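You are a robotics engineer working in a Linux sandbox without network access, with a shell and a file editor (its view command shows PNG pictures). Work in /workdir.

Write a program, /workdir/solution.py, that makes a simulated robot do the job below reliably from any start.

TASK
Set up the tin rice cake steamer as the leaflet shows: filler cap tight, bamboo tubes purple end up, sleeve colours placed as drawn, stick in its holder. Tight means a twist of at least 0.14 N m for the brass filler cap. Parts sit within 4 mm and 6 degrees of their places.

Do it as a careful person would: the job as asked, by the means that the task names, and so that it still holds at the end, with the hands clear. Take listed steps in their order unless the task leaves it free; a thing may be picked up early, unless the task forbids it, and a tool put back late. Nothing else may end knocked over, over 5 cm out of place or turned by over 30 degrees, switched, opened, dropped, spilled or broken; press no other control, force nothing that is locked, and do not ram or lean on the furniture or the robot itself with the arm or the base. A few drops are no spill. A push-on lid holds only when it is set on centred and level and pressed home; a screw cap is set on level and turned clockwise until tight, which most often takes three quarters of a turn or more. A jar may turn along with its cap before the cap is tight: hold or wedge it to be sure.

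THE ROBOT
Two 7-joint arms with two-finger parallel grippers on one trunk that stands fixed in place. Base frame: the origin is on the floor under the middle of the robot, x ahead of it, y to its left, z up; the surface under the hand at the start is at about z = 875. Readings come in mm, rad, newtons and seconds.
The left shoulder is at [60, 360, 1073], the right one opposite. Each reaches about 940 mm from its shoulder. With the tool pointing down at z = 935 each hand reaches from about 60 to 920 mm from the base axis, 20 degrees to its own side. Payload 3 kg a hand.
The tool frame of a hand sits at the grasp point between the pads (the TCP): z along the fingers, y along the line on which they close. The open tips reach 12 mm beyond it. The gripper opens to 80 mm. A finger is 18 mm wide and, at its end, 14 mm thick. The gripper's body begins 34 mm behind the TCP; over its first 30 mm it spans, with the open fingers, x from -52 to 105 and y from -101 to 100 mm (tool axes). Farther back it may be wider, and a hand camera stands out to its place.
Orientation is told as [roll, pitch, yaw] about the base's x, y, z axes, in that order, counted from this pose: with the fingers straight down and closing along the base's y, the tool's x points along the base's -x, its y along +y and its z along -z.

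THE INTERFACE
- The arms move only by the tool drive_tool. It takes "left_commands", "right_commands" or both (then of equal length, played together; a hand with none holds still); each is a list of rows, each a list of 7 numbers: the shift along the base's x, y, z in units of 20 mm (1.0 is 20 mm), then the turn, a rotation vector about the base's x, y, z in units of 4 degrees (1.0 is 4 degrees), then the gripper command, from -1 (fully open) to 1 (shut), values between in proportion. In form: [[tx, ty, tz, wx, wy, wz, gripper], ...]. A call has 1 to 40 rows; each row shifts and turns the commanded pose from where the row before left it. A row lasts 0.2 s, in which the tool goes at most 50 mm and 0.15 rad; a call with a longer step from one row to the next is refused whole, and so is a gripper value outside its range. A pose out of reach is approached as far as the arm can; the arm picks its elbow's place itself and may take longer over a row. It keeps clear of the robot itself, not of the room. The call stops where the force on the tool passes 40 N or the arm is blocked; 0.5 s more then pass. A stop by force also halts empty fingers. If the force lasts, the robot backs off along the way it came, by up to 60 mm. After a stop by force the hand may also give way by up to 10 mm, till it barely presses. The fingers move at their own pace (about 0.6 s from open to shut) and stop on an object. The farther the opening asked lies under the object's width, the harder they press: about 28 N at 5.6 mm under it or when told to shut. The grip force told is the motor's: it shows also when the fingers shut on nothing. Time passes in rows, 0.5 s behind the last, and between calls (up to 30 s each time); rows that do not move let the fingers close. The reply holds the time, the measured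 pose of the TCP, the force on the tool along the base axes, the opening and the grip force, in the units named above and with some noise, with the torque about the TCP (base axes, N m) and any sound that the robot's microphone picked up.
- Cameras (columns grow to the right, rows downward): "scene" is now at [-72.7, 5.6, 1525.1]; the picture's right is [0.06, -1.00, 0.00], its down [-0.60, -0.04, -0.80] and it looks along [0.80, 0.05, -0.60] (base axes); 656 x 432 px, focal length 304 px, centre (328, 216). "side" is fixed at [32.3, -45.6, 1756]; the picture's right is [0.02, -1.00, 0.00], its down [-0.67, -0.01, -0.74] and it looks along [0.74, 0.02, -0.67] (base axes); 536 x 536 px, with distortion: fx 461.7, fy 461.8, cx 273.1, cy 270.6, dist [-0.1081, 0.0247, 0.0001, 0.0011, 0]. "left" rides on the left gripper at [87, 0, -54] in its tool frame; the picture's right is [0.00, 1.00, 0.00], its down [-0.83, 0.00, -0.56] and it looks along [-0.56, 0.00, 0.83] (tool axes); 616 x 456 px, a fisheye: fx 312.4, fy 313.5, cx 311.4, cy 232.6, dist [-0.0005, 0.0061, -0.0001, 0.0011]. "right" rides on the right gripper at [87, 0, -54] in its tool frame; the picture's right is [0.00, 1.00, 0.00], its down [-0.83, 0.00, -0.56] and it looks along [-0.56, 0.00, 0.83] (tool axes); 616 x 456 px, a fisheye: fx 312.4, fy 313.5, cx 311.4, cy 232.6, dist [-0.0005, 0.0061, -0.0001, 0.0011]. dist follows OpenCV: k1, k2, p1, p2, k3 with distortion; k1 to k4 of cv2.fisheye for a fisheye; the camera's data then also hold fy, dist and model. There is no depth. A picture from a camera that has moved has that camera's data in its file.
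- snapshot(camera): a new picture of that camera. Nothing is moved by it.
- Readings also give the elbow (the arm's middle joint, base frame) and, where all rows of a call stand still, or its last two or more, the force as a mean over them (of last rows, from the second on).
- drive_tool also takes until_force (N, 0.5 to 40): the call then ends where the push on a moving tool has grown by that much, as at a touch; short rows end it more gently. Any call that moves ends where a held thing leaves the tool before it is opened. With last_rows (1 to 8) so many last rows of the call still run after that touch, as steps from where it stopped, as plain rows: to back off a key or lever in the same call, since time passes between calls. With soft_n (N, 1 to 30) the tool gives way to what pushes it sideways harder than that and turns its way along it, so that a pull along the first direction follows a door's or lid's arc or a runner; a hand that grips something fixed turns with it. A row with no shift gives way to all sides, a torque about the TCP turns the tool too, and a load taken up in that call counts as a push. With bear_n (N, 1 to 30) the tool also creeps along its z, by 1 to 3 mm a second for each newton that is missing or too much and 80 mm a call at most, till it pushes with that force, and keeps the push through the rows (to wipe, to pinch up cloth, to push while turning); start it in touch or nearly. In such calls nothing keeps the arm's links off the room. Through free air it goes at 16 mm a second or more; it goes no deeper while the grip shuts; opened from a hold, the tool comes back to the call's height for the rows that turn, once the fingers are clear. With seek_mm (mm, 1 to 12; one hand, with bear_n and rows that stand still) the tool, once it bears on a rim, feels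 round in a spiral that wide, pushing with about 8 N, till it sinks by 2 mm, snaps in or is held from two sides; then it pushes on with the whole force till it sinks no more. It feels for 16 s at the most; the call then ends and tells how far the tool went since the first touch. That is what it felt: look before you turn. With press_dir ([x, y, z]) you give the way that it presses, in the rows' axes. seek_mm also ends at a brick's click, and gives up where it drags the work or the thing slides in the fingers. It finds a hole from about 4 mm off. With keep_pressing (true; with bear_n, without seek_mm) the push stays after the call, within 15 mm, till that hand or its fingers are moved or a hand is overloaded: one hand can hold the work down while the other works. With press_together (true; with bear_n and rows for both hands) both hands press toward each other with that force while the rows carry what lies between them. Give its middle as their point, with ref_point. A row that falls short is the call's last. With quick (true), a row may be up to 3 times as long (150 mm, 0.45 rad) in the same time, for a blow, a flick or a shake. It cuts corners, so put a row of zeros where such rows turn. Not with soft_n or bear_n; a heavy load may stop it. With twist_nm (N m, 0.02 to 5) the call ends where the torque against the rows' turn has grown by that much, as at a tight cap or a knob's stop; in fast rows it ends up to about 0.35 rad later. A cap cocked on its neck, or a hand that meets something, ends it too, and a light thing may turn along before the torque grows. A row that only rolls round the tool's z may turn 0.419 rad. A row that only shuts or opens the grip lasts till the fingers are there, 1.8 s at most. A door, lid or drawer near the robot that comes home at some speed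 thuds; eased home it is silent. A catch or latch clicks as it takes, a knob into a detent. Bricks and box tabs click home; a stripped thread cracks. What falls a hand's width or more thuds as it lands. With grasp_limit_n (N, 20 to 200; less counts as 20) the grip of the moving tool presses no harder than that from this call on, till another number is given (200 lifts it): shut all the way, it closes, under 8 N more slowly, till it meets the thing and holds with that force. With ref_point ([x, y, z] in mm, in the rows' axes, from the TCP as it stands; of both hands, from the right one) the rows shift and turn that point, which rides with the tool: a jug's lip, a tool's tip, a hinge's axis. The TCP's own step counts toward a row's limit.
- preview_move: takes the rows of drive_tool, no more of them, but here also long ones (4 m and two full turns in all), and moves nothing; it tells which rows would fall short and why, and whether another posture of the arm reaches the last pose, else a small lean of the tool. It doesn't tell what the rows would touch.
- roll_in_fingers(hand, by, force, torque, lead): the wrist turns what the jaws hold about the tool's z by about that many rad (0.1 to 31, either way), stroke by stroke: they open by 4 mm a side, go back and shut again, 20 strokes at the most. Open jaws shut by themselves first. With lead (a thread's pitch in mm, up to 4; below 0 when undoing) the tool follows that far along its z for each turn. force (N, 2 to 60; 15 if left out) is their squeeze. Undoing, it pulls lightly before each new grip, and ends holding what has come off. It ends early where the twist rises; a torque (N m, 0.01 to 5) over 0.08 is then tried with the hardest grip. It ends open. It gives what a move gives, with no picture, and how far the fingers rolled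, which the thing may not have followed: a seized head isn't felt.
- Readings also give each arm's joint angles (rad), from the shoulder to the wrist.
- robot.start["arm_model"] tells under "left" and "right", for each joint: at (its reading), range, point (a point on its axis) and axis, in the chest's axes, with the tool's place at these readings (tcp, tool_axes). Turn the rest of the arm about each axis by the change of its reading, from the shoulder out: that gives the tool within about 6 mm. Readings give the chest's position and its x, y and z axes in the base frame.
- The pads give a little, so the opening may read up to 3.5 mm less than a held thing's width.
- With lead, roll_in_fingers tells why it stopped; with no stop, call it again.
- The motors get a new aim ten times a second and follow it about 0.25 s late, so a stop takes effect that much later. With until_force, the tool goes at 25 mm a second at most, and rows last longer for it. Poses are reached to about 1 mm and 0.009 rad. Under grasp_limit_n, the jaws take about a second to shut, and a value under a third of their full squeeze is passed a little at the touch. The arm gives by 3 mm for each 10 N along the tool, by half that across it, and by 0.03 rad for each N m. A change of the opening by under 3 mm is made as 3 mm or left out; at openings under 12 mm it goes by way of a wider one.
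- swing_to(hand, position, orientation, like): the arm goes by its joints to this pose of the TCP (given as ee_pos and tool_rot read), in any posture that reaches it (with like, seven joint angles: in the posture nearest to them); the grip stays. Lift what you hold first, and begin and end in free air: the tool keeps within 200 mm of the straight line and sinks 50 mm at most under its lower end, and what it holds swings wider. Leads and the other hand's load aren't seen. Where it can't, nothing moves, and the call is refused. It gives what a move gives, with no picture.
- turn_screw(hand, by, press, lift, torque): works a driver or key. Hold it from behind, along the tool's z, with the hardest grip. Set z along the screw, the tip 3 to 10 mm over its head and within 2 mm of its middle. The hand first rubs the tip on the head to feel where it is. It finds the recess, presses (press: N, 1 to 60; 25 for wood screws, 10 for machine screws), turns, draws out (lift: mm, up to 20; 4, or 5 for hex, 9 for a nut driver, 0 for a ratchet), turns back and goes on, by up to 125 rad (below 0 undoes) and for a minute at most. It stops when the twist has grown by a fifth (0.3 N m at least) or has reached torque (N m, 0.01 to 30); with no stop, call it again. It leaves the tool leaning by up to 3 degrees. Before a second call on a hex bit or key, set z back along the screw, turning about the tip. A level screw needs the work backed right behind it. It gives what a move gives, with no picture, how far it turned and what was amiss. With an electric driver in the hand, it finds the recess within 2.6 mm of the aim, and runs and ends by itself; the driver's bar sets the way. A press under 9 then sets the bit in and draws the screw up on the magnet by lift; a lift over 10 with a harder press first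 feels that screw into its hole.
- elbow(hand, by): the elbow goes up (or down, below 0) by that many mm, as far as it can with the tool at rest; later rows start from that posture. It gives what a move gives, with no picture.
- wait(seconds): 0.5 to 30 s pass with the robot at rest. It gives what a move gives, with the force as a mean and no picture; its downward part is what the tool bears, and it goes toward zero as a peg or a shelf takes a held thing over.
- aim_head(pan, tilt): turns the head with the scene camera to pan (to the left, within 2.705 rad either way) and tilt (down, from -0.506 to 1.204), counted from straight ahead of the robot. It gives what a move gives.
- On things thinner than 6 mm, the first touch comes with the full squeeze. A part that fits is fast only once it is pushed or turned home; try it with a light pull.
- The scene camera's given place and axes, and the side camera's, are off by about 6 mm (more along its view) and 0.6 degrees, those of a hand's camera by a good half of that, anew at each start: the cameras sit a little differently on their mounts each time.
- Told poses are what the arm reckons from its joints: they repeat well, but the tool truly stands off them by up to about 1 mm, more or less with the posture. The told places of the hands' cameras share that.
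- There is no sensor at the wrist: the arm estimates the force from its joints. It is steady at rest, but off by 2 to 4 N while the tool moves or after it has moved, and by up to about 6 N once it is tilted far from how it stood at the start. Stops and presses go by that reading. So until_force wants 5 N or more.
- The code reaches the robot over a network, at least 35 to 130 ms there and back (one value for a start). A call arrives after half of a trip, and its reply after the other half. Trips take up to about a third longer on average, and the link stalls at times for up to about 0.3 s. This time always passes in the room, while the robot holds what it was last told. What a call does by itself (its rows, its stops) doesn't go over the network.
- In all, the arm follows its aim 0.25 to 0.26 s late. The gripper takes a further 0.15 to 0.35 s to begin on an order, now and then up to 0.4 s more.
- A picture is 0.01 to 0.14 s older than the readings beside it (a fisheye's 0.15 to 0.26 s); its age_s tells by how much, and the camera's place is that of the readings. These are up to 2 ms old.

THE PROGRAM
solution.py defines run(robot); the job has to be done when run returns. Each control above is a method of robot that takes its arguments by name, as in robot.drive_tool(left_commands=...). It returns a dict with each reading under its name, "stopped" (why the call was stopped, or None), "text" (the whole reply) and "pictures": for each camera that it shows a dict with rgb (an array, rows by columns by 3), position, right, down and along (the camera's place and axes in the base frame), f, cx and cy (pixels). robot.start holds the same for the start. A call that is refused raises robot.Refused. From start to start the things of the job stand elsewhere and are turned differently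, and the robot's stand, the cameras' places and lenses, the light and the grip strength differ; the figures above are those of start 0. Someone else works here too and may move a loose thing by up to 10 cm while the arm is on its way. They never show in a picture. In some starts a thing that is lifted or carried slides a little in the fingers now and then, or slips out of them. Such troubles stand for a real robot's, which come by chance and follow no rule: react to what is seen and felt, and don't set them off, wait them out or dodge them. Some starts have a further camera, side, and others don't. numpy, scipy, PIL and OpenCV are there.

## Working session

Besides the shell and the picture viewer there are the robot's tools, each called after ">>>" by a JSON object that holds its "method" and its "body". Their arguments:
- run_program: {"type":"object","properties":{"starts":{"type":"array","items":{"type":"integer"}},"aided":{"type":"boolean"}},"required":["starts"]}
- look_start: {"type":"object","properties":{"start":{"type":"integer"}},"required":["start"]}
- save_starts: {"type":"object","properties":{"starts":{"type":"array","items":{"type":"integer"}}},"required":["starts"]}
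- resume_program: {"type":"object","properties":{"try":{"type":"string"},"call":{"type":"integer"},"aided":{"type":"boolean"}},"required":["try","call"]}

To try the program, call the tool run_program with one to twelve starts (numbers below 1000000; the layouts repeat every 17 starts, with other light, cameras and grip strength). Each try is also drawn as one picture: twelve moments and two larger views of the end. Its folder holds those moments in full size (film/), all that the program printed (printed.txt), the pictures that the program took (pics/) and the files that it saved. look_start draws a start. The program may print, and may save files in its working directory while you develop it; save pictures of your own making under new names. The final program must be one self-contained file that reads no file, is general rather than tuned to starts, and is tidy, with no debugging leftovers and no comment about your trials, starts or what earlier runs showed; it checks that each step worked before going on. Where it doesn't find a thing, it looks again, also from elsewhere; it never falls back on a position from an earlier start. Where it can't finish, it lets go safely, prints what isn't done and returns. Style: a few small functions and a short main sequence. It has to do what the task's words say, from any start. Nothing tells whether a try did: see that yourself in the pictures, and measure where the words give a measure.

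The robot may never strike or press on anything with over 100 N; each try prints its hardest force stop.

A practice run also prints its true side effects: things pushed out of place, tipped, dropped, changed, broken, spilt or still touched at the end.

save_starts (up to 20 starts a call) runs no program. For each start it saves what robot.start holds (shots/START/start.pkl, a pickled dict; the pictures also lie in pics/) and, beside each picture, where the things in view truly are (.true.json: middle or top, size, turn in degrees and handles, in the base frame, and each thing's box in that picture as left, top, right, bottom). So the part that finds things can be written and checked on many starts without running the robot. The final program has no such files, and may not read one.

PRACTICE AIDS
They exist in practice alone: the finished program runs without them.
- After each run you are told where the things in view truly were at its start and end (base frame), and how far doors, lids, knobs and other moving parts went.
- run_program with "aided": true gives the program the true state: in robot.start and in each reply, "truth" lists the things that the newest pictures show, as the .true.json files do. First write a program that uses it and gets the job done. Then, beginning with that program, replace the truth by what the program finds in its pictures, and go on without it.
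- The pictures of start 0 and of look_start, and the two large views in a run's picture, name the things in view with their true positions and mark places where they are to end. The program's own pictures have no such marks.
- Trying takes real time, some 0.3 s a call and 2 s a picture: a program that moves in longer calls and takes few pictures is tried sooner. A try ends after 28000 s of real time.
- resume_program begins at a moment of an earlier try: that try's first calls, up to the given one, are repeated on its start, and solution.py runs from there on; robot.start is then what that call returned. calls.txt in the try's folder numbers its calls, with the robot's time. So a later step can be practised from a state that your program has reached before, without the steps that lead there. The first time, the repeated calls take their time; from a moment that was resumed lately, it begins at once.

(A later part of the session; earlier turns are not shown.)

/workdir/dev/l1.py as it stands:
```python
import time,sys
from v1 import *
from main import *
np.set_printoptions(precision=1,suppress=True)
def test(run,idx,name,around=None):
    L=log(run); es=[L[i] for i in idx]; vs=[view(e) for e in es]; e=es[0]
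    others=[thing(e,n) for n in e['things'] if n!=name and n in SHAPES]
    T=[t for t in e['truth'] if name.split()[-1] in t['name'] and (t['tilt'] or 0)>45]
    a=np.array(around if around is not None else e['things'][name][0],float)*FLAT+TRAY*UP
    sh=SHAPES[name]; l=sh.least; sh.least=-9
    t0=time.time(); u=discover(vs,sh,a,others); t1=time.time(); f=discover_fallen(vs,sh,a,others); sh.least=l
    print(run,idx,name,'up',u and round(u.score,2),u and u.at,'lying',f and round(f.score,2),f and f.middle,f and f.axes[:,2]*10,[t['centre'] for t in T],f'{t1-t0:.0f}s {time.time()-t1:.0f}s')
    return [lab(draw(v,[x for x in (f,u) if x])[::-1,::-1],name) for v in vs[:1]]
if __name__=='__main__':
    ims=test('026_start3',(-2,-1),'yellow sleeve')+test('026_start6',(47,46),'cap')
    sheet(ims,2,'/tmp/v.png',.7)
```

```bash
cd /workdir; sed -n 331,660p dev/main.py
```

```text
        return detect(views, poses, 300, FREE)
    if not shape.keyed:
        return detect(views, [Thing(shape, around)], 300, LOOSE, others)
    rim = replace(shape, solids=shape.solids[:1], rings=shape.rings[:1], paint=shape.paint[:1])
    rim = detect(views, [Thing(rim, around)], 300, LOOSE)
    return rim and detect(views, [Thing(shape, rim.at, turned(UP * heading)) for heading in range(0, 360, 5)], 3, LOOSE)


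def discover_fallen(views, shape, around, others):
    """Find a shape that lies on the tray or the counter near a point, or give None."""
    poses = [laid(shape, around * FLAT + UP * (TRAY + COUNTER) / 2, way) for way in range(0, 360, 6)]
    return detect(views, poses, 200, FREE, others, doubt=.8)


# ---------------------------------------------------------------- moving

DOWN = np.diag([-1., 1., -1.])
CAMERA, GAZE = np.array([87., 0., -54.]), unit(np.array([-.4, 0., 1.]))
BODY = np.vstack([box((-32, 32), (-102, 102), (-90, -34), step=14), box((32, 105), (-16, 16), (-75, -34), step=14),
                  box((-50, -46), (-20, 20), (-70, -46), step=14), box((-55, 55), (-55, 55), (-260, -100), step=40)])
FINGER = np.vstack([box((-9, 9), (0, 14), (-8, 12), step=10), box((-10, 10), (8, 26), (-34, -18), step=10)])
STRETCH = 700               # of the arm from its shoulder, less the wrist's offset


def tool_axes(attitude):
    return turned(UP * attitude[0]) @ turned((0, -attitude[1], 0)) @ DOWN


class Hand:
    """An arm with its gripper and camera. at, attitude and axes are its commanded pose."""

    def __init__(self, robot, side):
        self.robot, self.side, self.reply = robot, side, robot.start
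        self.outward = 1 if side == 'left' else -1
        self.shoulder = np.array(robot.start['chest position']) + (60, 360 * self.outward, 0)
        self.home, self.posture = np.array([520., 380 * self.outward, 1210]), self.read('joint angles')
        self.mount, self.attitude, self.opening = np.zeros(6), np.zeros(2), 80
        self.load = self.hold = self.origin = None
        self.take_pose()

    def read(self, name):
        return np.array(self.reply[f'{self.side}_{name}'], float)

    def take_pose(self):
        self.at = self.read('ee_pos')
        self.axes = Rotation.from_euler('xyz', self.read('tool_rot')).as_matrix() @ DOWN
        heading = self.attitude[0] + wrapped(bearing(self.axes[:, 1]) - 90 - self.attitude[0])
        self.attitude = np.array([heading, bearing((-self.axes[2, 2], self.axes[:, 2] @ polar(1, heading)))])

    def commands(self, rows):
        return {self.side + '_commands': [[*map(float, row), 1 - self.opening / 40] for row in rows]}

    def plan(self, to, attitude, step=35, turn=7):
        askew, swing = turn_between(tool_axes(self.attitude), self.axes), attitude - self.attitude
        shares = np.linspace(0, 1, int(max(norm(to - self.at) / step, (abs(swing).sum() + norm(askew)) / turn)) + 2)
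        axes = [turned(askew * (1 - share)) @ tool_axes(self.attitude + share * swing) for share in shares]
        return [[*(to - self.at) * shares[1] / 20, *turn_between(old, new) / 4] for old, new in zip(axes, axes[1:])]

    def move(self, to, attitude=None, step=35, turn=7, rest=3, **guard):
        """Go straight to a pose. With a guard, tell whether a touch ended the move."""
        attitude = self.attitude if attitude is None else np.array(attitude, float)
        rows = self.plan(to, attitude, step, turn) + [[0] * 6] * rest
        for first in range(0, len(rows), 40):
            self.reply = self.robot.drive_tool(**self.commands(rows[first:first + 40]), **guard)
            if self.reply['stopped']:
                break
        stopped, short = self.reply['stopped'], 'out of reach' in self.reply['text'] and norm(self.read('ee_pos') - to) > 2
        self.at, self.attitude, self.axes = np.array(to, float), attitude, tool_axes(attitude)
        if stopped or short or norm(self.read('ee_pos') - to) > 1.6:
            self.take_pose()
        if self.load:
            self.load.at, self.load.axes = self.at + self.axes @ self.hold.at, self.axes @ self.hold.axes
            if 'left the tool' in (stopped or '') or self.read('width') < self.load.shape.grip[1] - 6:
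                self.load.lost, self.load = True, None
                raise Mishap('it slipped out of the fingers')
        if (stopped and not guard) or (short and not stopped):
            raise Mishap(f'the {self.side} arm did not get through')
        return bool(stopped)

    def relax(self):
        """Bring the shoulder back to its usual posture, if it has drifted far from that."""
        if abs(self.read('joint angles') - self.posture)[[0, 2]].sum() > 1.2:
            with suppress(self.robot.Refused):
                self.reply = self.robot.swing_to(hand=self.side, position=self.at.tolist(), like=self.posture.tolist(),
                                                 orientation=self.read('tool_rot').tolist())
                self.take_pose()

    def open(self, opening):
        self.opening, self.load = opening, None
        self.reply = self.robot.drive_tool(**self.commands([[0] * 6]))

    def grip(self, width):
        self.open(0)
        if abs(self.read('width') - width) > 4:
            self.open(width + 14)
            raise Mishap('the fingers missed it')

    def carry(self, thing):
        """Note how a thing sits in the fingers."""
        self.load, self.hold = thing, Thing(thing.shape, (thing.at - self.at) @ self.axes, self.axes.T @ thing.axes)

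    def placing(self, at, attitude):
        """Give the pose at an attitude that brings the load's foot to a point."""
        return at - tool_axes(attitude) @ self.hold.at, attitude

    def upright(self, at, heading):
        """Give the pose at a heading in which the load stands at a point, as upright as the camera's bracket allows."""
        lean = bearing((-self.hold.axes[2, 2], -self.hold.axes[0, 2]))
        return self.placing(at, (heading, min(lean, 14 + self.load.shape.grip[0] / 2)))

    def stances(self, at):
        return [self.upright(at, heading) for heading in self.headings(at)]

    def headings(self, at):
        """List the headings that the hand can take at a point, the easier first."""
        return [bearing(at - self.shoulder) + side for side in sorted(range(-110, 111, 10), key=abs)]

    def unwound(self, at, heading):
        """Add or take off a full turn, so that the heading is within the wrist's range at a point."""
        middle = bearing(at - self.shoulder) - 45 * self.outward
        return middle + wrapped(heading - middle)

    def allows(self, at, attitude):
        """Tell whether the wrist stays on the shoulder's side of the hand, unless the hand leans little."""
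        return abs(attitude[1]) < 20 or tool_axes(attitude)[:, 2] @ unit((at - self.shoulder) * FLAT) > .6 * np.sin(np.radians(abs(attitude[1])))

    def span(self, at):
        return norm((at - self.shoulder) * FLAT)

    def look(self):
        return View(self.robot.snapshot(camera=self.side)['pictures'][self.side], self.mount)

    def stretch(self, at, attitude):
        along = tool_axes(attitude)[:, 2]
        wrist = at - 207 * along - self.shoulder
        return np.hypot(wrist @ along, norm(np.cross(wrist, along)) - 88)

    def reaches(self, high, low, attitude):
        rows = self.plan(high, np.array(attitude, float), 80, 15) + [[*(low - high) / 20, 0, 0, 0]]
        return 'fall short' not in self.robot.preview_move(**self.commands(rows))['text']

    def room(self, at, attitude, things, opening=None):
        """Tell how far the hand would be from the things and the counter; with no opening given, its load too."""
        finger = FINGER + (0, (opening or self.read('width')) / 2, 0)
        points = [BODY, finger, finger * (1, -1, 1)]
        if self.load and not opening:
            points += [self.hold.point((x, y, z) + polar(radius, np.arange(0, 360, 30)))
                       for x, y, radius, bottom, top, _ in (*self.load.shape.solids, *self.load.shape.bulk) for z in (bottom, top)]
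        points = at + np.vstack(points) @ tool_axes(attitude).T
        return min([points[:, 2].min() - COUNTER] + [thing.distance(points) for thing in things])

    def merit(self, at, attitude, rise, things, opening):
        """Rate a pose by the room for the open hand, less what the arm lacks to reach it and to rise from it."""
        stretch = max(self.stretch(at, attitude), self.stretch(at + rise * UP, attitude))
        return min(self.room(at, attitude, things, opening), 12) + min(0, STRETCH - stretch)


# ---------------------------------------------------------------- the job

class Job:
    """What is known of the counter, and the moves that build the steamer on it."""

    def __init__(self, robot):
        self.robot, self.left, self.right = robot, Hand(robot, 'left'), Hand(robot, 'right')
        self.things, self.fitted, self.spare = {}, [], None
        self.seats = {'lid': ('boiler', (0, 0, 98)), 'pipe': ('lid', (*PIPE_AT, 22)), 'holder': ('lid', (*HOLDER_AT, -14)),
                      'cap': ('pipe', (0, 0, -5)), 'stick': ('holder', (0, 0, -60)),
                      **{tube: ('lid', (*at, 10)) for tube, at in zip(TUBES, SOCKETS)}}

    def others(self, *names):
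        return [thing for name, thing in self.things.items() if name not in names and not thing.lost]

    def nearer(self, at):
        return min((self.left, self.right), key=lambda hand: hand.span(at))

    def seat(self, name):
        base, place = self.seats[name]
        return Thing(SHAPES[name], self.things[base].point(place), turned(UP * self.things[base].heading))

    # -- getting about

    def travel(self, hand, to, attitude, alone=True):
        """Go to a pose by the lowest clear way, after the other hand has made room."""
        if alone:
            self.make_way(hand)
        things = [thing for thing in self.others() if thing is not hand.load]
        for height in np.arange(min(hand.at[2], to[2]), 1300, 10):
            start, end = (at * FLAT + UP * max(at[2], height) for at in (hand.at, to))
            if all(hand.room(start + share * (end - start), hand.attitude + share * (attitude - hand.attitude), things) > 10
                   for share in np.linspace(0, 1, 16)):
                break
        if start[2] > hand.at[2] + 1:
            hand.move(start, step=25, rest=1)
        if end[2] > to[2] + 1:
            hand.move(end, attitude, rest=1)
        hand.move(to, attitude)

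    def park(self, hand):
        if norm(hand.at - hand.home) > 5:
            self.travel(hand, hand.home, (0, 0), alone=False)
            hand.relax()

    def make_way(self, hand):
        self.park(self.right if hand is self.left else self.left)

    def choose(self, hand, options, rise, things, opening):
        """Pick from poses, the better first, one with room for the open hand and in reach from above."""
        self.make_way(hand)
        ranked = sorted(((hand.merit(*option, rise, things, opening) - .05 * rank, *option) for rank, option in enumerate(options)),
                        key=lambda option: -option[0])
        for _, at, attitude in ranked[:12]:
            if hand.room(at, attitude, things, opening) > 1 and hand.reaches(at + rise * UP, at, attitude):
                return at, attitude
        raise Mishap(f'there is no room for the {hand.side} hand')

    def look_at(self, hand, point, heading, distance, lean=0):
        for farther, more in product((0, 40, 80), (0, 10, 20, 30)):
            attitude = (heading, lean + more)
            to = point - tool_axes(attitude) @ (CAMERA + (distance + farther) * GAZE)
            if hand.stretch(to, attitude) < STRETCH and hand.room(to, attitude, self.others(), 80) > 20:
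                self.travel(hand, to, attitude)
                hand.open(80)
                return hand.look()
        raise Mishap(f'the {hand.side} hand cannot look there')

    # -- finding things

    def lookouts(self, hand, around):
        """Give pairs of views of the counter round a point, each from another side."""
        for offset, heading in ((0, 0), (-100, 30), (100, -30), (0, 60), (0, -60)):
            middle = around * FLAT + (0, offset, TRAY)
            with tolerated('While searching'):
                yield middle, [self.look_at(hand, middle + polar(side, heading + 90), heading, 410) for side in (-50, 50)]

    def search(self, hand, names, around, height=TRAY):
        """Look for things till all are found. A round part that was seen before may have fallen over since."""
        missing, decoys = list(names), []
        for middle, views in self.lookouts(hand, around):
            for name in list(missing):
                shape, others = SHAPES[name], self.others(*missing)
                thing = discover(views, shape, middle * FLAT + UP * HEIGHTS.get(name, height), others)
                if name in self.things and shape.grip and not shape.keyed and not (thing and thing.score > .6):
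                    fallen = discover_fallen(views, shape, middle, others + decoys)
                    if fallen and not (thing and thing.score > fallen.score):
                        decoys.append(fallen)
                        thing = self.examine(fallen, others) or thing
                if thing:
                    self.things[name] = thing
                    missing.remove(name)
            if not missing:
                return
        raise Mishap('cannot find the ' + ', '.join(missing))

    def examine(self, thing, others):
        """Look closely along a lying part. Give it with its top at the right end, or None if it isn't there."""
        hand, mark = self.nearer(thing.middle), thing.shape.mark
        ahead = bearing(thing.middle - hand.shoulder)
        side = wrapped(2 * (bearing(thing.axes[:, 2]) - ahead)) / 2
        with tolerated('While looking closely'):
            views = [self.look_at(hand, thing.middle, ahead + turn, 220, lean=20) for turn in (side, side - np.copysign(50, side))]
            thing = detect(views, [thing], 14, FREE, others, doubt=.9)
            if not thing or not mark:
                return thing
            facing, averted = sorted((thing, thing.flipped()), key=lambda end: norm(end.point(UP * mark.rings[0][3]) - views[0].eye))
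            return facing if views[0].likeness(Thing(mark, facing.at, facing.axes), shifts=grid(2, 1)).max() > .4 else averted

    def sight(self, views, name, radius, give, near=None, doubt=1):
        """Find a thing again near its known place, and tell whether it is there."""
        near = near or self.things[name]
        poses = [Thing(near.shape, near.at, turned(turn) @ near.axes) for turn in near.shape.play]
        thing = detect(views, poses, radius, give, self.others(name, 'boiler'), doubt)
        if thing:
            self.things[name] = thing
        return bool(thing)

    def calibrate(self, hand):
        """Learn how the camera sits on the hand, from views of the lid all round, near and far."""
        lid = self.things['lid'] = self.things['lid'].standing(TRAY)
        ahead = bearing(lid.at - hand.shoulder)
        views = [self.look_at(hand, lid.at, ahead + side, distance)
                 for side, distance in ((55, 270), (0, 360), (-55, 270), (-20, 170))]
        fit(views, lid, (30, 30, .3, 0, 0, 10), self.others('lid'), (14, 12, 10, 8, 6, 6, 4, 3, 2.5, 2.5), (3, 3, 3, .35, .35, .35))
        if min(view.likeness(lid) for view in views) < LID.least:
            hand.mount[:] = 0
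            raise Mishap('the views of the lid do not agree')

    def survey(self):
        self.search(self.left, ['boiler', 'leaflet'], np.array([700, 280, 0]))
        self.search(self.right, PARTS, np.array([700, -180, 0]))
        self.calibrate(self.right)
        self.calibrate(self.left)
        tubes = sorted((self.things[name] for name in TUBES), key=lambda tube: -tube.at[1])
        self.things.update(zip(TUBES, tubes))
        holes = [thing.at[:2] for thing in (*tubes, self.things['stick'])]
        line = np.linspace(holes[0] + 10 * unit(holes[0] - holes[-1]), holes[-1], 8)
        rack = Shape([(*at, 26, 0, 28, 0) for at in holes], bulk=[(*at, 32, 0, 28, 0) for at in line])
        self.things['rack'] = Thing(rack, TRAY * UP)
        self.spare = self.things['lid'].at.copy()

    def read_leaflet(self):
        """Read from the view from above which sleeve goes on which tube."""
        view = self.look_at(self.left, self.things['leaflet'].at, 0, 170, lean=20)
        if not self.sight([view], 'leaflet', 20, (5, 5, 5, 3, 3, 3)):
            raise Mishap('cannot make out the drawing')
        colours = []
        for at in SOCKETS:
            ring = view.project(self.things['leaflet'].point((*SCALE * at, 0) + polar(7.4, np.arange(0, 360, 10))))
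            hue = cv2.cvtColor(sample(view.rgb, ring[None]).mean(1, keepdims=True), cv2.COLOR_RGB2HSV)[0, 0, 0]
            colours.append(min(SLEEVES, key=lambda colour: abs(wrapped(hue - np.mean(COLOURS[colour], 0)[0]))))
        if len(set(colours)) < len(SOCKETS):
            raise Mishap('cannot make out the colours')
        self.seats.update({colour + ' sleeve': (tube, (0, 0, 24)) for colour, tube in zip(colours, TUBES)})

    def refresh(self):
        """Check that the loose parts are where they were, and search for those that are not."""
        loose = {name: self.things[name] for name in PARTS if name not in self.fitted}
        view = self.look_at(self.right, np.mean([thing.at for thing in loose.values()], 0) * FLAT + TRAY * UP, 0, 400)
        for name, thing in loose.items():
            thing.lost = thing.lost or not self.sight([view], name, 8, LEVEL)
            self.things[name] = thing
        for name, thing in loose.items():
            if thing.lost:
                self.search(self.left if thing.at[1] > self.spare[1] + 60 else self.right, [name], thing.at)

    def measure_boiler(self):
        views = [self.look_at(self.left, self.things['boiler'].at + 100 * UP, heading, 270) for heading in (30, -70)]
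        if not self.sight(views, 'boiler', 14, LEVEL, self.things['boiler'].standing(COUNTER)):
            self.search(self.left, ['boiler'], self.things['boiler'].at)
            raise Mishap('the boiler has moved')
```

```bash
cd /workdir; sed -n 661,1100p dev/main.py
```

```text
    def follow_lid(self):
        """Let the boiler and all that is fitted to it go with the lid."""
        self.things['boiler'] = Thing(BOILER, self.things['lid'].at, self.things['lid'].axes).standing(COUNTER)
        for name in ('lid', 'pipe', 'holder', *self.fitted):
            self.things[name] = self.seat(name)

    def inspect(self):
        """Give views of the steamer from two sides, and see where it stands now."""
        views = [self.look_at(self.left, self.things['boiler'].at + 130 * UP, heading, 290, lean=12) for heading in (20, -25)]
        if self.fitted:
            if not self.sight(views, 'lid', 12, LEVEL, self.seat('lid'), doubt=.6):
                self.search(self.left, ['lid'], self.seat('lid').at, self.seat('lid').at[2])
            self.follow_lid()
        return views

    def in_place(self, name):
        """Look whether a part sits in its place."""
        if not self.sight(self.inspect(), name, 10, LOOSE, self.seat(name), doubt=.7):
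            return False
        thing, seat = self.things[name], self.seat(name)
        off, askew = thing.at - seat.at, abs(wrapped(thing.heading - seat.heading)) * thing.shape.keyed
        return norm(off[:2]) < (8 if name == 'stick' else 5) and abs(off[2]) < 3 and max(thing.tilt, askew) < 6

    # -- handling things

    def grips(self, hand, thing, aslant=False):
        """List the poses in which the hand may take a thing, the better first. Taken aslant, it can be tipped upright."""
        height, width, leans = thing.shape.grip
        at = thing.point(height * UP)
        if thing.shape is LID:
            return [(thing.point((*SOCKETS[2], height)), (wrapped(thing.heading + side), lean)) for lean in leans for side in (-90, 90)]
        if thing.lying:
            at, way = at + UP * max(0, 16.5 - width / 2), bearing(thing.axes[:, 2])
            attitudes = [(way, -48)] if aslant else [(way + back, lean) for lean in (0, 15, -15, -30, -45) for back in (0, 180)]
            return [(at, (hand.unwound(at, heading), lean)) for heading, lean in attitudes if hand.allows(at, (heading, lean))]
        return [(at, (heading, lean)) for lean in leans for heading in hand.headings(at)]

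    def check_load(self, hand, view):
        """See how the load sits in the fingers, and make sure that it has not slid too far out of them."""
        thing, guesses = hand.load, []
        slides = np.arange(-32, 8)[:, None] * thing.axes[:, 2]
        for ahead, turn in product((-4, 0, 4), thing.shape.play):
            at = hand.at + turned(turn) @ (thing.at - hand.at) + ahead * np.cross(hand.axes[:, 1], thing.axes[:, 2])
            guess = Thing(thing.shape, at, turned(turn) @ thing.axes)
            guess.at += slides[view.likeness(guess, shifts=slides).argmax()]
            fit([view], guess, HELD, reaches=(8, 6, 4, 3, 2.5, 2.5))
            misses, weights = view.misfit(guess, (), 3).T[12:]
            guesses.append((np.mean(weights / (1 + misses ** 2)), guess.at, guess.axes))
        _, thing.at, thing.axes = max(guesses, key=lambda guess: guess[0])
        hand.carry(thing)
        if thing.local(hand.at)[2] > thing.shape.grip[0] + 8:
            raise Mishap('it has slid too far in the fingers')

    def pick(self, hand, name, aslant=False):
        """Take a part after a close look at it, lift it and see how it sits."""
        thing = self.things[name]
        width = thing.shape.grip[1]
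        at, attitude = self.choose(hand, self.grips(hand, thing, aslant), 60, self.others(name), width + 14)
        hand.open(width + 14)
        self.travel(hand, at + 55 * UP, attitude)
        if not self.sight([hand.look()], name, 14, LOOSE):
            thing.lost = True
            raise Mishap('it is no longer there')
        at = self.things[name].point(thing.local(at))
        turn = turn_between(thing.axes, self.things[name].axes)[2] * (thing.shape.keyed or thing.lying)
        thing = self.things[name]
        hand.move(at + 35 * UP, (attitude[0] + turn, attitude[1]))
        if hand.move(at, step=8, until_force=8) and hand.at[2] > at[2] + 6:
            raise Mishap('the fingers met something')
        hand.grip(width)
        hand.carry(thing)
        hand.origin = thing.at, hand.attitude
        hand.move(hand.at + 45 * UP, step=15)
        self.check_load(hand, hand.look())

    def release(self, hand):
        hand.open(hand.load.shape.grip[1] + 12)
        hand.move(hand.at + 60 * UP, step=15, rest=1)

    def put_down(self, hand, at, attitude):
        self.travel(hand, at + 30 * UP, attitude)
        hand.move(at - 18 * UP, step=3, until_force=6)
        if hand.at[2] > at[2] + 14:
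            raise Mishap('it came down on something')
        self.release(hand)

    def set_aside(self, hand, name):
        """Stand the load on a free spot where the lid lay, which both hands reach."""
        others, best = self.others(name), self.spare + (-25, 15, 0)
        spot = max(best + grid(30, 15), key=lambda at: min(60, *(thing.distance(at[None]) for thing in others)) - .01 * norm(at - best))
        self.put_down(hand, *self.choose(hand, hand.stances(spot), 50, others, SHAPES[name].grip[1] + 12))
        self.things[name] = self.things[name].standing(TRAY)

    def rate_aslant(self, name, thing):
        """Rate how well a lying part can be taken aslant by the hand that is nearer to where the lid lay."""
        hand, opening = self.nearer(self.spare), thing.shape.grip[1] + 14
        return max((hand.merit(*grip, 60, self.others(name), opening) for grip in self.grips(hand, thing, aslant=True)), default=-50)

    def lay_aside(self, name):
        """Carry a lying part to where the lid lay, and lay it so that there is room to take it aslant."""
        hand, shape, others, options = self.nearer(self.things[name].point(UP * SHAPES[name].grip[0])), SHAPES[name], self.others(name), []
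        self.pick(hand, name)
        toward = bearing(self.nearer(self.spare).shoulder - self.spare)
        for offset, turn in product(grid(30, 15) * (.5, 1, 0), range(-180, 180, 15)):
            thing = laid(shape, self.spare + offset, toward + turn)
            heading = hand.unwound(thing.at, hand.attitude[0] + toward + turn - bearing(hand.load.axes[:, 2]))
            pose = hand.placing(thing.at, (heading, hand.attitude[1]))
            if hand.allows(*pose) and hand.room(*pose, others) > 2:
                options.append((self.rate_aslant(name, thing) - .02 * (norm(offset) + abs(turn)), pose))
        options = [pose for _, pose in sorted(options, key=lambda option: -option[0])]
        self.put_down(hand, *self.choose(hand, options, 50, others, shape.grip[1] + 12))
        thing = self.things[name]
        found = self.examine(laid(shape, thing.middle * FLAT + TRAY * UP, bearing(thing.axes[:, 2])), others)
        if not found:
            thing.lost = True
            raise Mishap('it has rolled away')
        self.things[name] = found

    def take_fallen(self, name):
        """Take a fallen part so that it can be tipped upright, and give the hand that holds it."""
        for _ in range(4):
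            if norm(self.things[name].middle - self.spare) < 70 and self.rate_aslant(name, self.things[name]) > 2:
                self.pick(self.nearer(self.spare), name, aslant=True)
                return self.nearer(self.spare)
            self.lay_aside(name)
        raise Mishap('there is no room to stand it up')

    def fetch(self, name):
        """Bring a part into the hand that is to put it in, and give that hand."""
        hand, thing = self.right if name == 'stick' else self.left, self.things[name]
        if thing.lying and name == 'stick':
            return self.take_fallen(name)
        if thing.lying:
            self.set_aside(self.take_fallen(name), name)
        elif name not in ('lid', 'stick') and hand.span(thing.at) > max(hand.span(self.spare) + 10, self.right.span(thing.at)):
            self.pick(self.right, name)
            self.set_aside(self.right, name)
        self.pick(hand, name)
        return hand

    def insert(self, hand, name):
        """Lower the load into its place, after a look at both from the side; on a miss, try a little off."""
        base, thing = self.seats[name][0], hand.load
        depth = {'lid': 24, 'cap': 5, 'stick': 60, **dict.fromkeys(TUBES, 24)}.get(name, 126)
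        stay = 38 * UP * name.endswith('sleeve')
        seat = self.seat(name)
        options = hand.stances(seat.at + stay)
        if thing.shape.keyed:
            options = [hand.upright(seat.at, hand.attitude[0] + wrapped(seat.heading - thing.heading))]
        heading = self.choose(hand, options, depth - stay[2] + 12, self.others(name, base), thing.shape.grip[1] + 12)[1][0]
        above = (depth + 12) * UP
        for nudge in (0 * UP, *(polar(1.8, angle) for angle in (0, 180, 90, 270))):
            aside = min((polar(50, heading + side) for side in (-90, 90)), key=lambda way: way @ (seat.at - hand.shoulder))
            self.travel(hand, *hand.upright(seat.at + above + aside, heading))
            view = hand.look()
            self.check_load(hand, view)
            if thing.shape.keyed:
                heading = hand.attitude[0] + wrapped(seat.heading - thing.heading)
            elif not self.sight([view], base, 8, LEVEL if SHAPES[base] is not TUBE else LOOSE, doubt=.5):
                raise Mishap(f'the {base} is not where it was')
            seat = self.seat(name)
            mouth = seat.at + depth * self.things[base].axes[:, 2] + nudge
            hand.move(*hand.upright(mouth + 10 * UP, heading))
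            goal = hand.at - (10 + depth) * UP + stay
            touched = hand.move(goal - 9 * UP * (not stay.any()), step=3, until_force=9 if name == 'lid' else 6)
            if (touched or stay.any()) and hand.at[2] < goal[2] + min(7, depth / 2):
                return self.release(hand)
            hand.move(hand.upright(mouth + 12 * UP, heading)[0], step=10)
        raise Mishap('it does not go in')

    def clear_hands(self):
        """Put back what is held, let go and lift the hands."""
        self.robot.wait(seconds=1.5)
        for hand in (self.left, self.right):
            with tolerated('While putting it back'):
                if hand.load:
                    self.put_down(hand, *hand.placing(*hand.origin))
            if hand.load:
                hand.load.lost = True
            hand.open(max(hand.opening, min(80, hand.read('width') + 12)))
            with tolerated('While lifting the hand'):
                if hand.at[2] < 1160:
                    hand.move(hand.at + 50 * UP, step=10, until_force=15)

    # -- the steps

    def install(self, name):
        if norm((self.things[name].at - self.seat(name).at) * FLAT) > 30 or not self.in_place(name):
            if name == 'lid':
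                self.measure_boiler()
            self.refresh()
            self.insert(self.fetch(name), name)
            if not self.in_place(name):
                raise Mishap('it is not in its place')
        self.fitted.append(name)
        self.follow_lid()

    def hold_boiler(self):
        """Take the boiler by the stick's holder, and give the point from which the hand came in."""
        hand, attitude = self.right, (self.things['boiler'].heading + 50, 45)
        view = self.look_at(hand, self.things['holder'].at, attitude[0], 210, lean=20)
        if not self.sight([view], 'holder', 8, LEVEL):
            raise Mishap('the holder is not where it was')
        at = self.things['holder'].at - polar(4, attitude[0]) - 14 * UP
        back = at - 80 * tool_axes(attitude)[:, 2]
        hand.open(36)
        self.travel(hand, back, attitude)
        return at, back

    def twist(self):
        """Turn on slowly and give the torque that the cap bears, as the difference that letting go makes."""
        hand = self.left
        hand.move(hand.at, hand.attitude - (14, 0), turn=2, rest=0, twist_nm=1)
        torque = hand.read('wrist_torque')[2]
        hand.open(38)
        hand.move(hand.at, rest=4)
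        return torque - hand.read('wrist_torque')[2]

    def tighten(self):
        """Screw the cap down stroke by stroke while the right hand keeps the boiler from turning."""
        hand, lean, torques = self.left, 12, []
        holder, back = self.hold_boiler()
        try:
            if self.right.move(holder, step=8, until_force=10):
                raise Mishap('the fingers met the boiler')
            self.right.grip(17)
            hand.open(38)
            self.travel(hand, self.things['cap'].at + 85 * UP, (55, lean), alone=False)
            if not self.sight([hand.look()], 'lid', 8, LEVEL, doubt=.5):
                raise Mishap('the lid is not where it was')
            at = self.seat('pipe').at + 21 * UP
            hand.move(at + 30 * UP)
            for _ in range(20):
                if hand.move(at, (55, lean), step=8, turn=8, rest=2, until_force=10 if hand.at[2] > at[2] + 10 else 25):
                    raise Mishap('the fingers met something')
                hand.grip(31)
                if torques and torques[-1] > .1 or hand.move(at - .7 * UP, (-65, lean), rest=1, twist_nm=.3):
                    torques.append(self.twist())
                    if len(torques) > 1 and min(torques[-2:]) > TIGHT:
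                        break
                else:
                    hand.open(38)
            else:
                raise Mishap('it does not get tight')
        finally:
            hand.open(max(38, hand.opening))
            hand.move(hand.at + 60 * UP * (hand.at[2] < 1100), step=15, rest=1)
            self.right.open(36)
            self.right.move(back, step=15)
        self.seats['cap'] = ('pipe', (0, 0, -11))
        if not self.in_place('cap'):
            raise Mishap('it is not screwed down')

    def attempt(self, title, step, *arguments):
        """Carry out a step, beginning it anew after a mishap, and tell whether it was done."""
        for count in range(TRIES):
            try:
                if count and self.fitted:
                    self.inspect()
                step(*arguments)
                return True
            except (Mishap, self.robot.Refused) as mishap:
                print(f'{title}: {mishap}')
                self.clear_hands()
        return False


def steps(job):
    yield 'find the parts', job.survey
    yield 'read the leaflet', job.read_leaflet
    yield 'put on the lid', job.install, 'lid'
    yield 'put on the cap', job.install, 'cap'
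    yield 'tighten the cap', job.tighten
    for name in (*TUBES, *(name for name in job.seats if name.endswith('sleeve')), 'stick'):
        yield f'put in the {name}', job.install, name


def run(robot):
    job = Job(robot)
    for title, *step in steps(job):
        if not job.attempt(title, *step):
            print(f'Not done: {title}, and all that follows it.')
            break
    else:
        print('The steamer is set up.')
    for hand in (job.left, job.right):
        with tolerated('While clearing the hands'):
            job.park(hand)
```

```bash
cd /workdir; cat dev/tail.py; cat dev/build; cat dev/buildtip; cat dev/ex; ls dev
```

```text
# ---- dev logging
import sys, time, json, pickle, traceback
np.set_printoptions(precision=1, suppress=True, linewidth=200)
_D = dict(truth=[], n=0, job=None, looks=[])
_HALF = {'lid': 17, 'cap': 16, 'tube': 75, 'sleeve': 35, 'stick': 87.5}
def _kind(shape):
    for n, s in SHAPES.items():
        if s is shape: return n.split()[-1]
    return 'rim'
def _err(thing):
    k = _kind(thing.shape); T = [t for t in _D['truth'] if k in t['name']]
    if not T or k not in (*_HALF, 'boiler'): return ''
    mid = thing.point(UP * _HALF.get(k, 60)); t = min(T, key=lambda t: norm(mid - t['centre']))
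    return f"ERR {mid - t['centre']} tt {t['tilt']}" + (f" dyaw {wrapped(thing.heading - (t['yaw'] or 0) - 90):.1f}" if thing.shape.keyed else '')
_look = Hand.look
def look(self):
    r = self.robot.snapshot(camera=self.side); _D['truth'] = r.get('truth', []); _D['n'] += 1
    v = View(r['pictures'][self.side], self.mount); v.n = _D['n']
    _D['looks'].append(dict(n=v.n, hand=self.side, cam=list(map(float, v.picture['position'])), mount=self.mount.tolist(), tcp=self.at.tolist(), att=self.attitude.tolist(), caller=[f.name for f in traceback.extract_stack()[-5:-1]],
        things={n: (t.at.tolist(), t.axes.tolist()) for n, t in _D['job'].things.items()}, truth=[{k: t.get(k) for k in ('name', 'centre', 'yaw', 'tilt', 'foot_top_z')} for t in _D['truth']]))
    json.dump(_D['looks'], open('log.json', 'w'))
    return v
Hand.look = look
_detect = detect
def detect(views, poses, radius, give, others=(), doubt=1):
    shape = poses[0].shape; least = shape.least * doubt; t0 = time.process_time(); around = poses[0].at
    thing = _detect(views, poses, radius, give, others, -9)
    score = thing.score if thing else 0
    print(f"   SEE {_kind(shape)} #{views[0].n} {_D['job'] and [h.side for h in (_D['job'].left, _D['job'].right) if h.mount is views[0].mount][0]} r{radius} {score:.2f}{'' if score >= least else ' LOW'} by {sys._getframe(2).f_code.co_name}", thing and f"{thing.at} d{thing.at - around if radius < 30 else ''} tilt {thing.tilt:.1f} {_err(thing)}", f'{time.process_time() - t0:.1f}s')
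    return thing if score >= least else None
_move = Hand.move
def move(self, to, attitude=None, **k):
    try: return _move(self, to, attitude, **k)
    finally:
        st = self.reply['stopped']
        if any(w in self.reply['text'].lower() for w in ('thud', 'crack', 'click', 'sound', 'hear')): print('   SOUND', [l for l in self.reply['text'].split('\n') if any(w in l.lower() for w in ('thud', 'crack', 'click', 'sound', 'hear'))])
        if st or 'out of reach' in self.reply['text'] or norm(self.read('ee_pos') - to) > 1.6:
            print('   STOP' if st else '   SHORT', self.side, sys._getframe(1).f_code.co_name, self.read('ee_pos'), 'to', np.array(to), self.attitude, 'F', self.read('ft_force'), 'w', self.read('width'), (st or '')[:45], '' if st else self.reply[self.side + '_joint angles'])
Hand.move = move
def reaches(self, high, low, attitude):
    rows = self.plan(high, np.array(attitude, float), 80, 15) + [[*(low - high) / 20, 0, 0, 0]]
    text = self.robot.preview_move(**self.commands(rows))['text']
    if 'fall short' in text: print('   PREVIEW', self.side, low, np.array(attitude), text[text.index('('):][:110])
    return 'fall short' not in text
Hand.reaches = reaches
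_relax = Hand.relax
def relax(self):
    j = self.reply[self.side + '_joint angles']; _relax(self)
    if abs(j - self.posture)[[0, 2]].sum() > 1.2: print('   POSTURE', self.side, j[:3], self.reply[self.side + '_joint angles'][:3], self.at, self.attitude)
Hand.relax = relax
def _wrap(name, after):
    f = getattr(Job, name)
    def g(self, *a, **k):
        try: r = f(self, *a, **k)
        except Mishap as m: print(f'  MISHAP {name}: {m}'); raise
        after(self, r, *a); return r
    setattr(Job, name, g)
_wrap('check_load', lambda j, r, h, v: print(f"   LOAD {_kind(h.load.shape)} #{v.n} {h.side} {v.likeness(h.load)[0]:.2f} tcp in thing {h.load.local(h.at) @ turned(UP * (h.attitude[0] - h.load.heading))} tilt {h.load.tilt:.1f} w {h.read('width')}", _err(h.load)))
_wrap('choose', lambda j, r, h, o, rise, things, op: print('   CHOOSE', h.side, r[0], np.array(r[1]), f'room {h.room(*r, things, op):.1f} stretch {h.stretch(r[0] + rise * UP, r[1]):.0f}'))
_wrap('calibrate', lambda j, r, h: print('   MOUNT', h.side, h.mount * [1, 1, 1, 10, 10, 10], j.things['lid'].at, _err(j.things['lid'])))
_wrap('twist', lambda j, r: print(f'   TORQUE {r:.2f}', j.left.attitude))
_wrap('read_leaflet', lambda j, r: print('   COLOURS', [(n, s[0]) for n, s in j.seats.items() if 'sleeve' in n]))
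_attempt = Job.attempt
def attempt(self, title, *a):
    _D['job'] = self; print('STEP', title, max(h.reply['clock'] for h in (self.left, self.right)), f'cpu {time.process_time():.0f}'); return _attempt(self, title, *a)
Job.attempt = attempt
_run = run
def run(robot):
    out = sys.stdout; sys.stdout = open('out.txt', 'w', buffering=1)
    try: _run(robot)
    except Exception: traceback.print_exc(file=sys.stdout)
    sys.stdout = out; lines = [l.strip() for l in open('out.txt')]
    print([l[:70] for l in lines if l[:4] in ('put ', 'tigh', 'find', 'read', 'Not ', 'The ', 'Whil')][-6:], lines[-1][:100])
#!/bin/sh
cd /workdir; cat dev/main.py dev/tail.py > solution.py; dev/py -c "import solution" && wc -l dev/main.py
#!/bin/sh
cd /workdir; (cat dev/main.py dev/tail.py; echo "SEED = ${1:-0}"; cat dev/tip.py) > solution.py; dev/py -c "import solution" && wc -l dev/main.py
#!/bin/sh
# dev/ex run_start pattern nlines
sed -n "/$2/,\$p" /workdir/runs/$1/out.txt | grep -v "by refresh\|by inspect\|POSTURE\|SHORT .* travel\|  MISHAP" | head -${3:-30} | cut -c1-${4:-170}
__pycache__
a1.py
ba.py
base.py
build
buildtip
c1.py
clear.py
col.py
d1.py
d2.py
d3.py
ds.py
e1.py
e2.py
e3.py
e4.py
e5.py
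e6.py
e7.py
e8.py
ed0.py
ex
geo.py
h1.py
h2.py
h3.py
l1.py
l2.py
l3.py
lg.py
main.py
main_026.py
meas.py
mont.py
mounts.pkl
mounts2.pkl
py
see.py
show.py
t1.py
tail.py
tip.py
tr.py
v1.py
v2.py
```

```bash
cd /workdir; dev/build; cat dev/tip.py; cat dev/l3.py; cat dev/v1.py
```

```text
948 dev/main.py


# ---- dev: drop parts on purpose
_fetch = Job.fetch
_tip = dict(todo=None, rng=None)
def fetch(self, name):
    if _tip['todo'] is None:
        rng = _tip['rng'] = np.random.default_rng(int(abs(self.robot.start['left_ee_pos'][0]) * 10) + SEED)
        _tip['todo'] = {'cap', str(rng.choice(TUBES)), str(rng.choice(list(SLEEVES))) + ' sleeve', 'stick'}
    if name in _tip['todo']:
        _tip['todo'].remove(name); rng = _tip['rng']; hand = self.right
        self.pick(hand, name)
        tilt = {'cap': -65, 'stick': -15}.get(name, -40 if 'sleeve' in name else -20)
        for _ in range(500):
            spot = self.spare + (rng.uniform(-50, 40), rng.uniform(-50, 70), 0)
            heading = bearing(spot - hand.shoulder) + rng.uniform(-110, 110)
            at, att = hand.upright(spot + 40 * UP, heading)
            if all(hand.merit(at - 30 * UP, (att[0], att[1] + t), 120, self.others(name), 80) > 5 for t in (0, tilt / 2, tilt)): break
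        at, att = hand.upright(spot + 40 * UP, heading)
        self.travel(hand, at, att)
        hand.move(hand.at, (att[0], att[1] + tilt))
        hand.move(hand.at - (15 if name == 'cap' else 30) * UP, step=10)
        thing = hand.load; hand.open(80); thing.lost = True
        self.robot.wait(seconds=3); _D['truth'] = self.robot.snapshot(camera='scene').get('truth', [])
        print('  TIPPED', name, spot, [(t['centre'], t['tilt']) for t in _D['truth'] if name.split()[-1] in t['name'] and (t.get('tilt') or 0) > 20])
        raise Mishap('dropped on purpose')
    return _fetch(self, name)
Job.fetch = fetch
from l1 import *
def rack(e):
    th=[thing(log(e['run'])[12],n) for n in (*TUBES,'stick')]; holes=[t.at[:2] for t in th]
    return holes
import l1
L=log('031_start12'); ims=[]
for i in (181,187):
    es=L[i:i+2]; vs=[view(e) for e in es]; e=es[0]
    holes=rack(e); line=np.linspace(holes[0] + 10 * unit(holes[0] - holes[-1]), holes[-1], 8)
    others=[thing(e,n) for n in e['things'] if n!='stick' and n in SHAPES]+[Thing(Shape([(*at, 26, 0, 28, 0) for at in holes], bulk=[(*at, 32, 0, 28, 0) for at in line]),TRAY*UP)]
    for k in range(2):
        f=discover_fallen(vs,STICK,np.array(e['things']['stick'][0]),others)
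        if not f: break
        print(i,f.score,f.middle,f.axes[:,2]); others.append(f); ims.append(lab(draw(vs[0],[f])[::-1,::-1],str(i)))
sheet(ims,2,'/tmp/v.png',.6)
import sys,cv2,numpy as np,json,importlib
from lg import log
from geo import load
from show import sheet,lab
import main as M
def pic(f):
    j=json.load(open(f[:-3]+'json')); j['rgb']=cv2.imread(f)[:,:,::-1].copy()
    for k in ('position','right','down','along'): j[k]=np.array(j[k],float)
    return j
def view(e): return M.View(pic(e['file']),np.array(e['mount']))
def draw(v,things,s=2,others=(),cols=((0,255,0),(0,0,255),(255,0,0),(0,255,255))):
    im=cv2.resize(v.picture['rgb'][:,:,::-1],None,fx=s,fy=s,interpolation=cv2.INTER_CUBIC)
    for i,t in enumerate(things):
        p,_=t.outline(v.eye,others)
        if len(p):
            for q in v.project(p): cv2.circle(im,tuple(int(round((c+.5)*s-.5)) for c in q),1,cols[i%len(cols)],-1)
    return im
def thing(e,n): return M.Thing(M.SHAPES[n],e['things'][n][0],np.array(e['things'][n][1]))
if __name__=='__main__':
    L=log(sys.argv[1]); ims=[]
    for i in eval(sys.argv[2]):
        e=L[i-1]; v=view(e); ims.append(lab(draw(v,[thing(e,n) for n in sys.argv[3:]])[::-1,::-1],f"#{e['n']} {e['hand']}"))
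    sheet(ims,2,'/tmp/v.png',.75)
```

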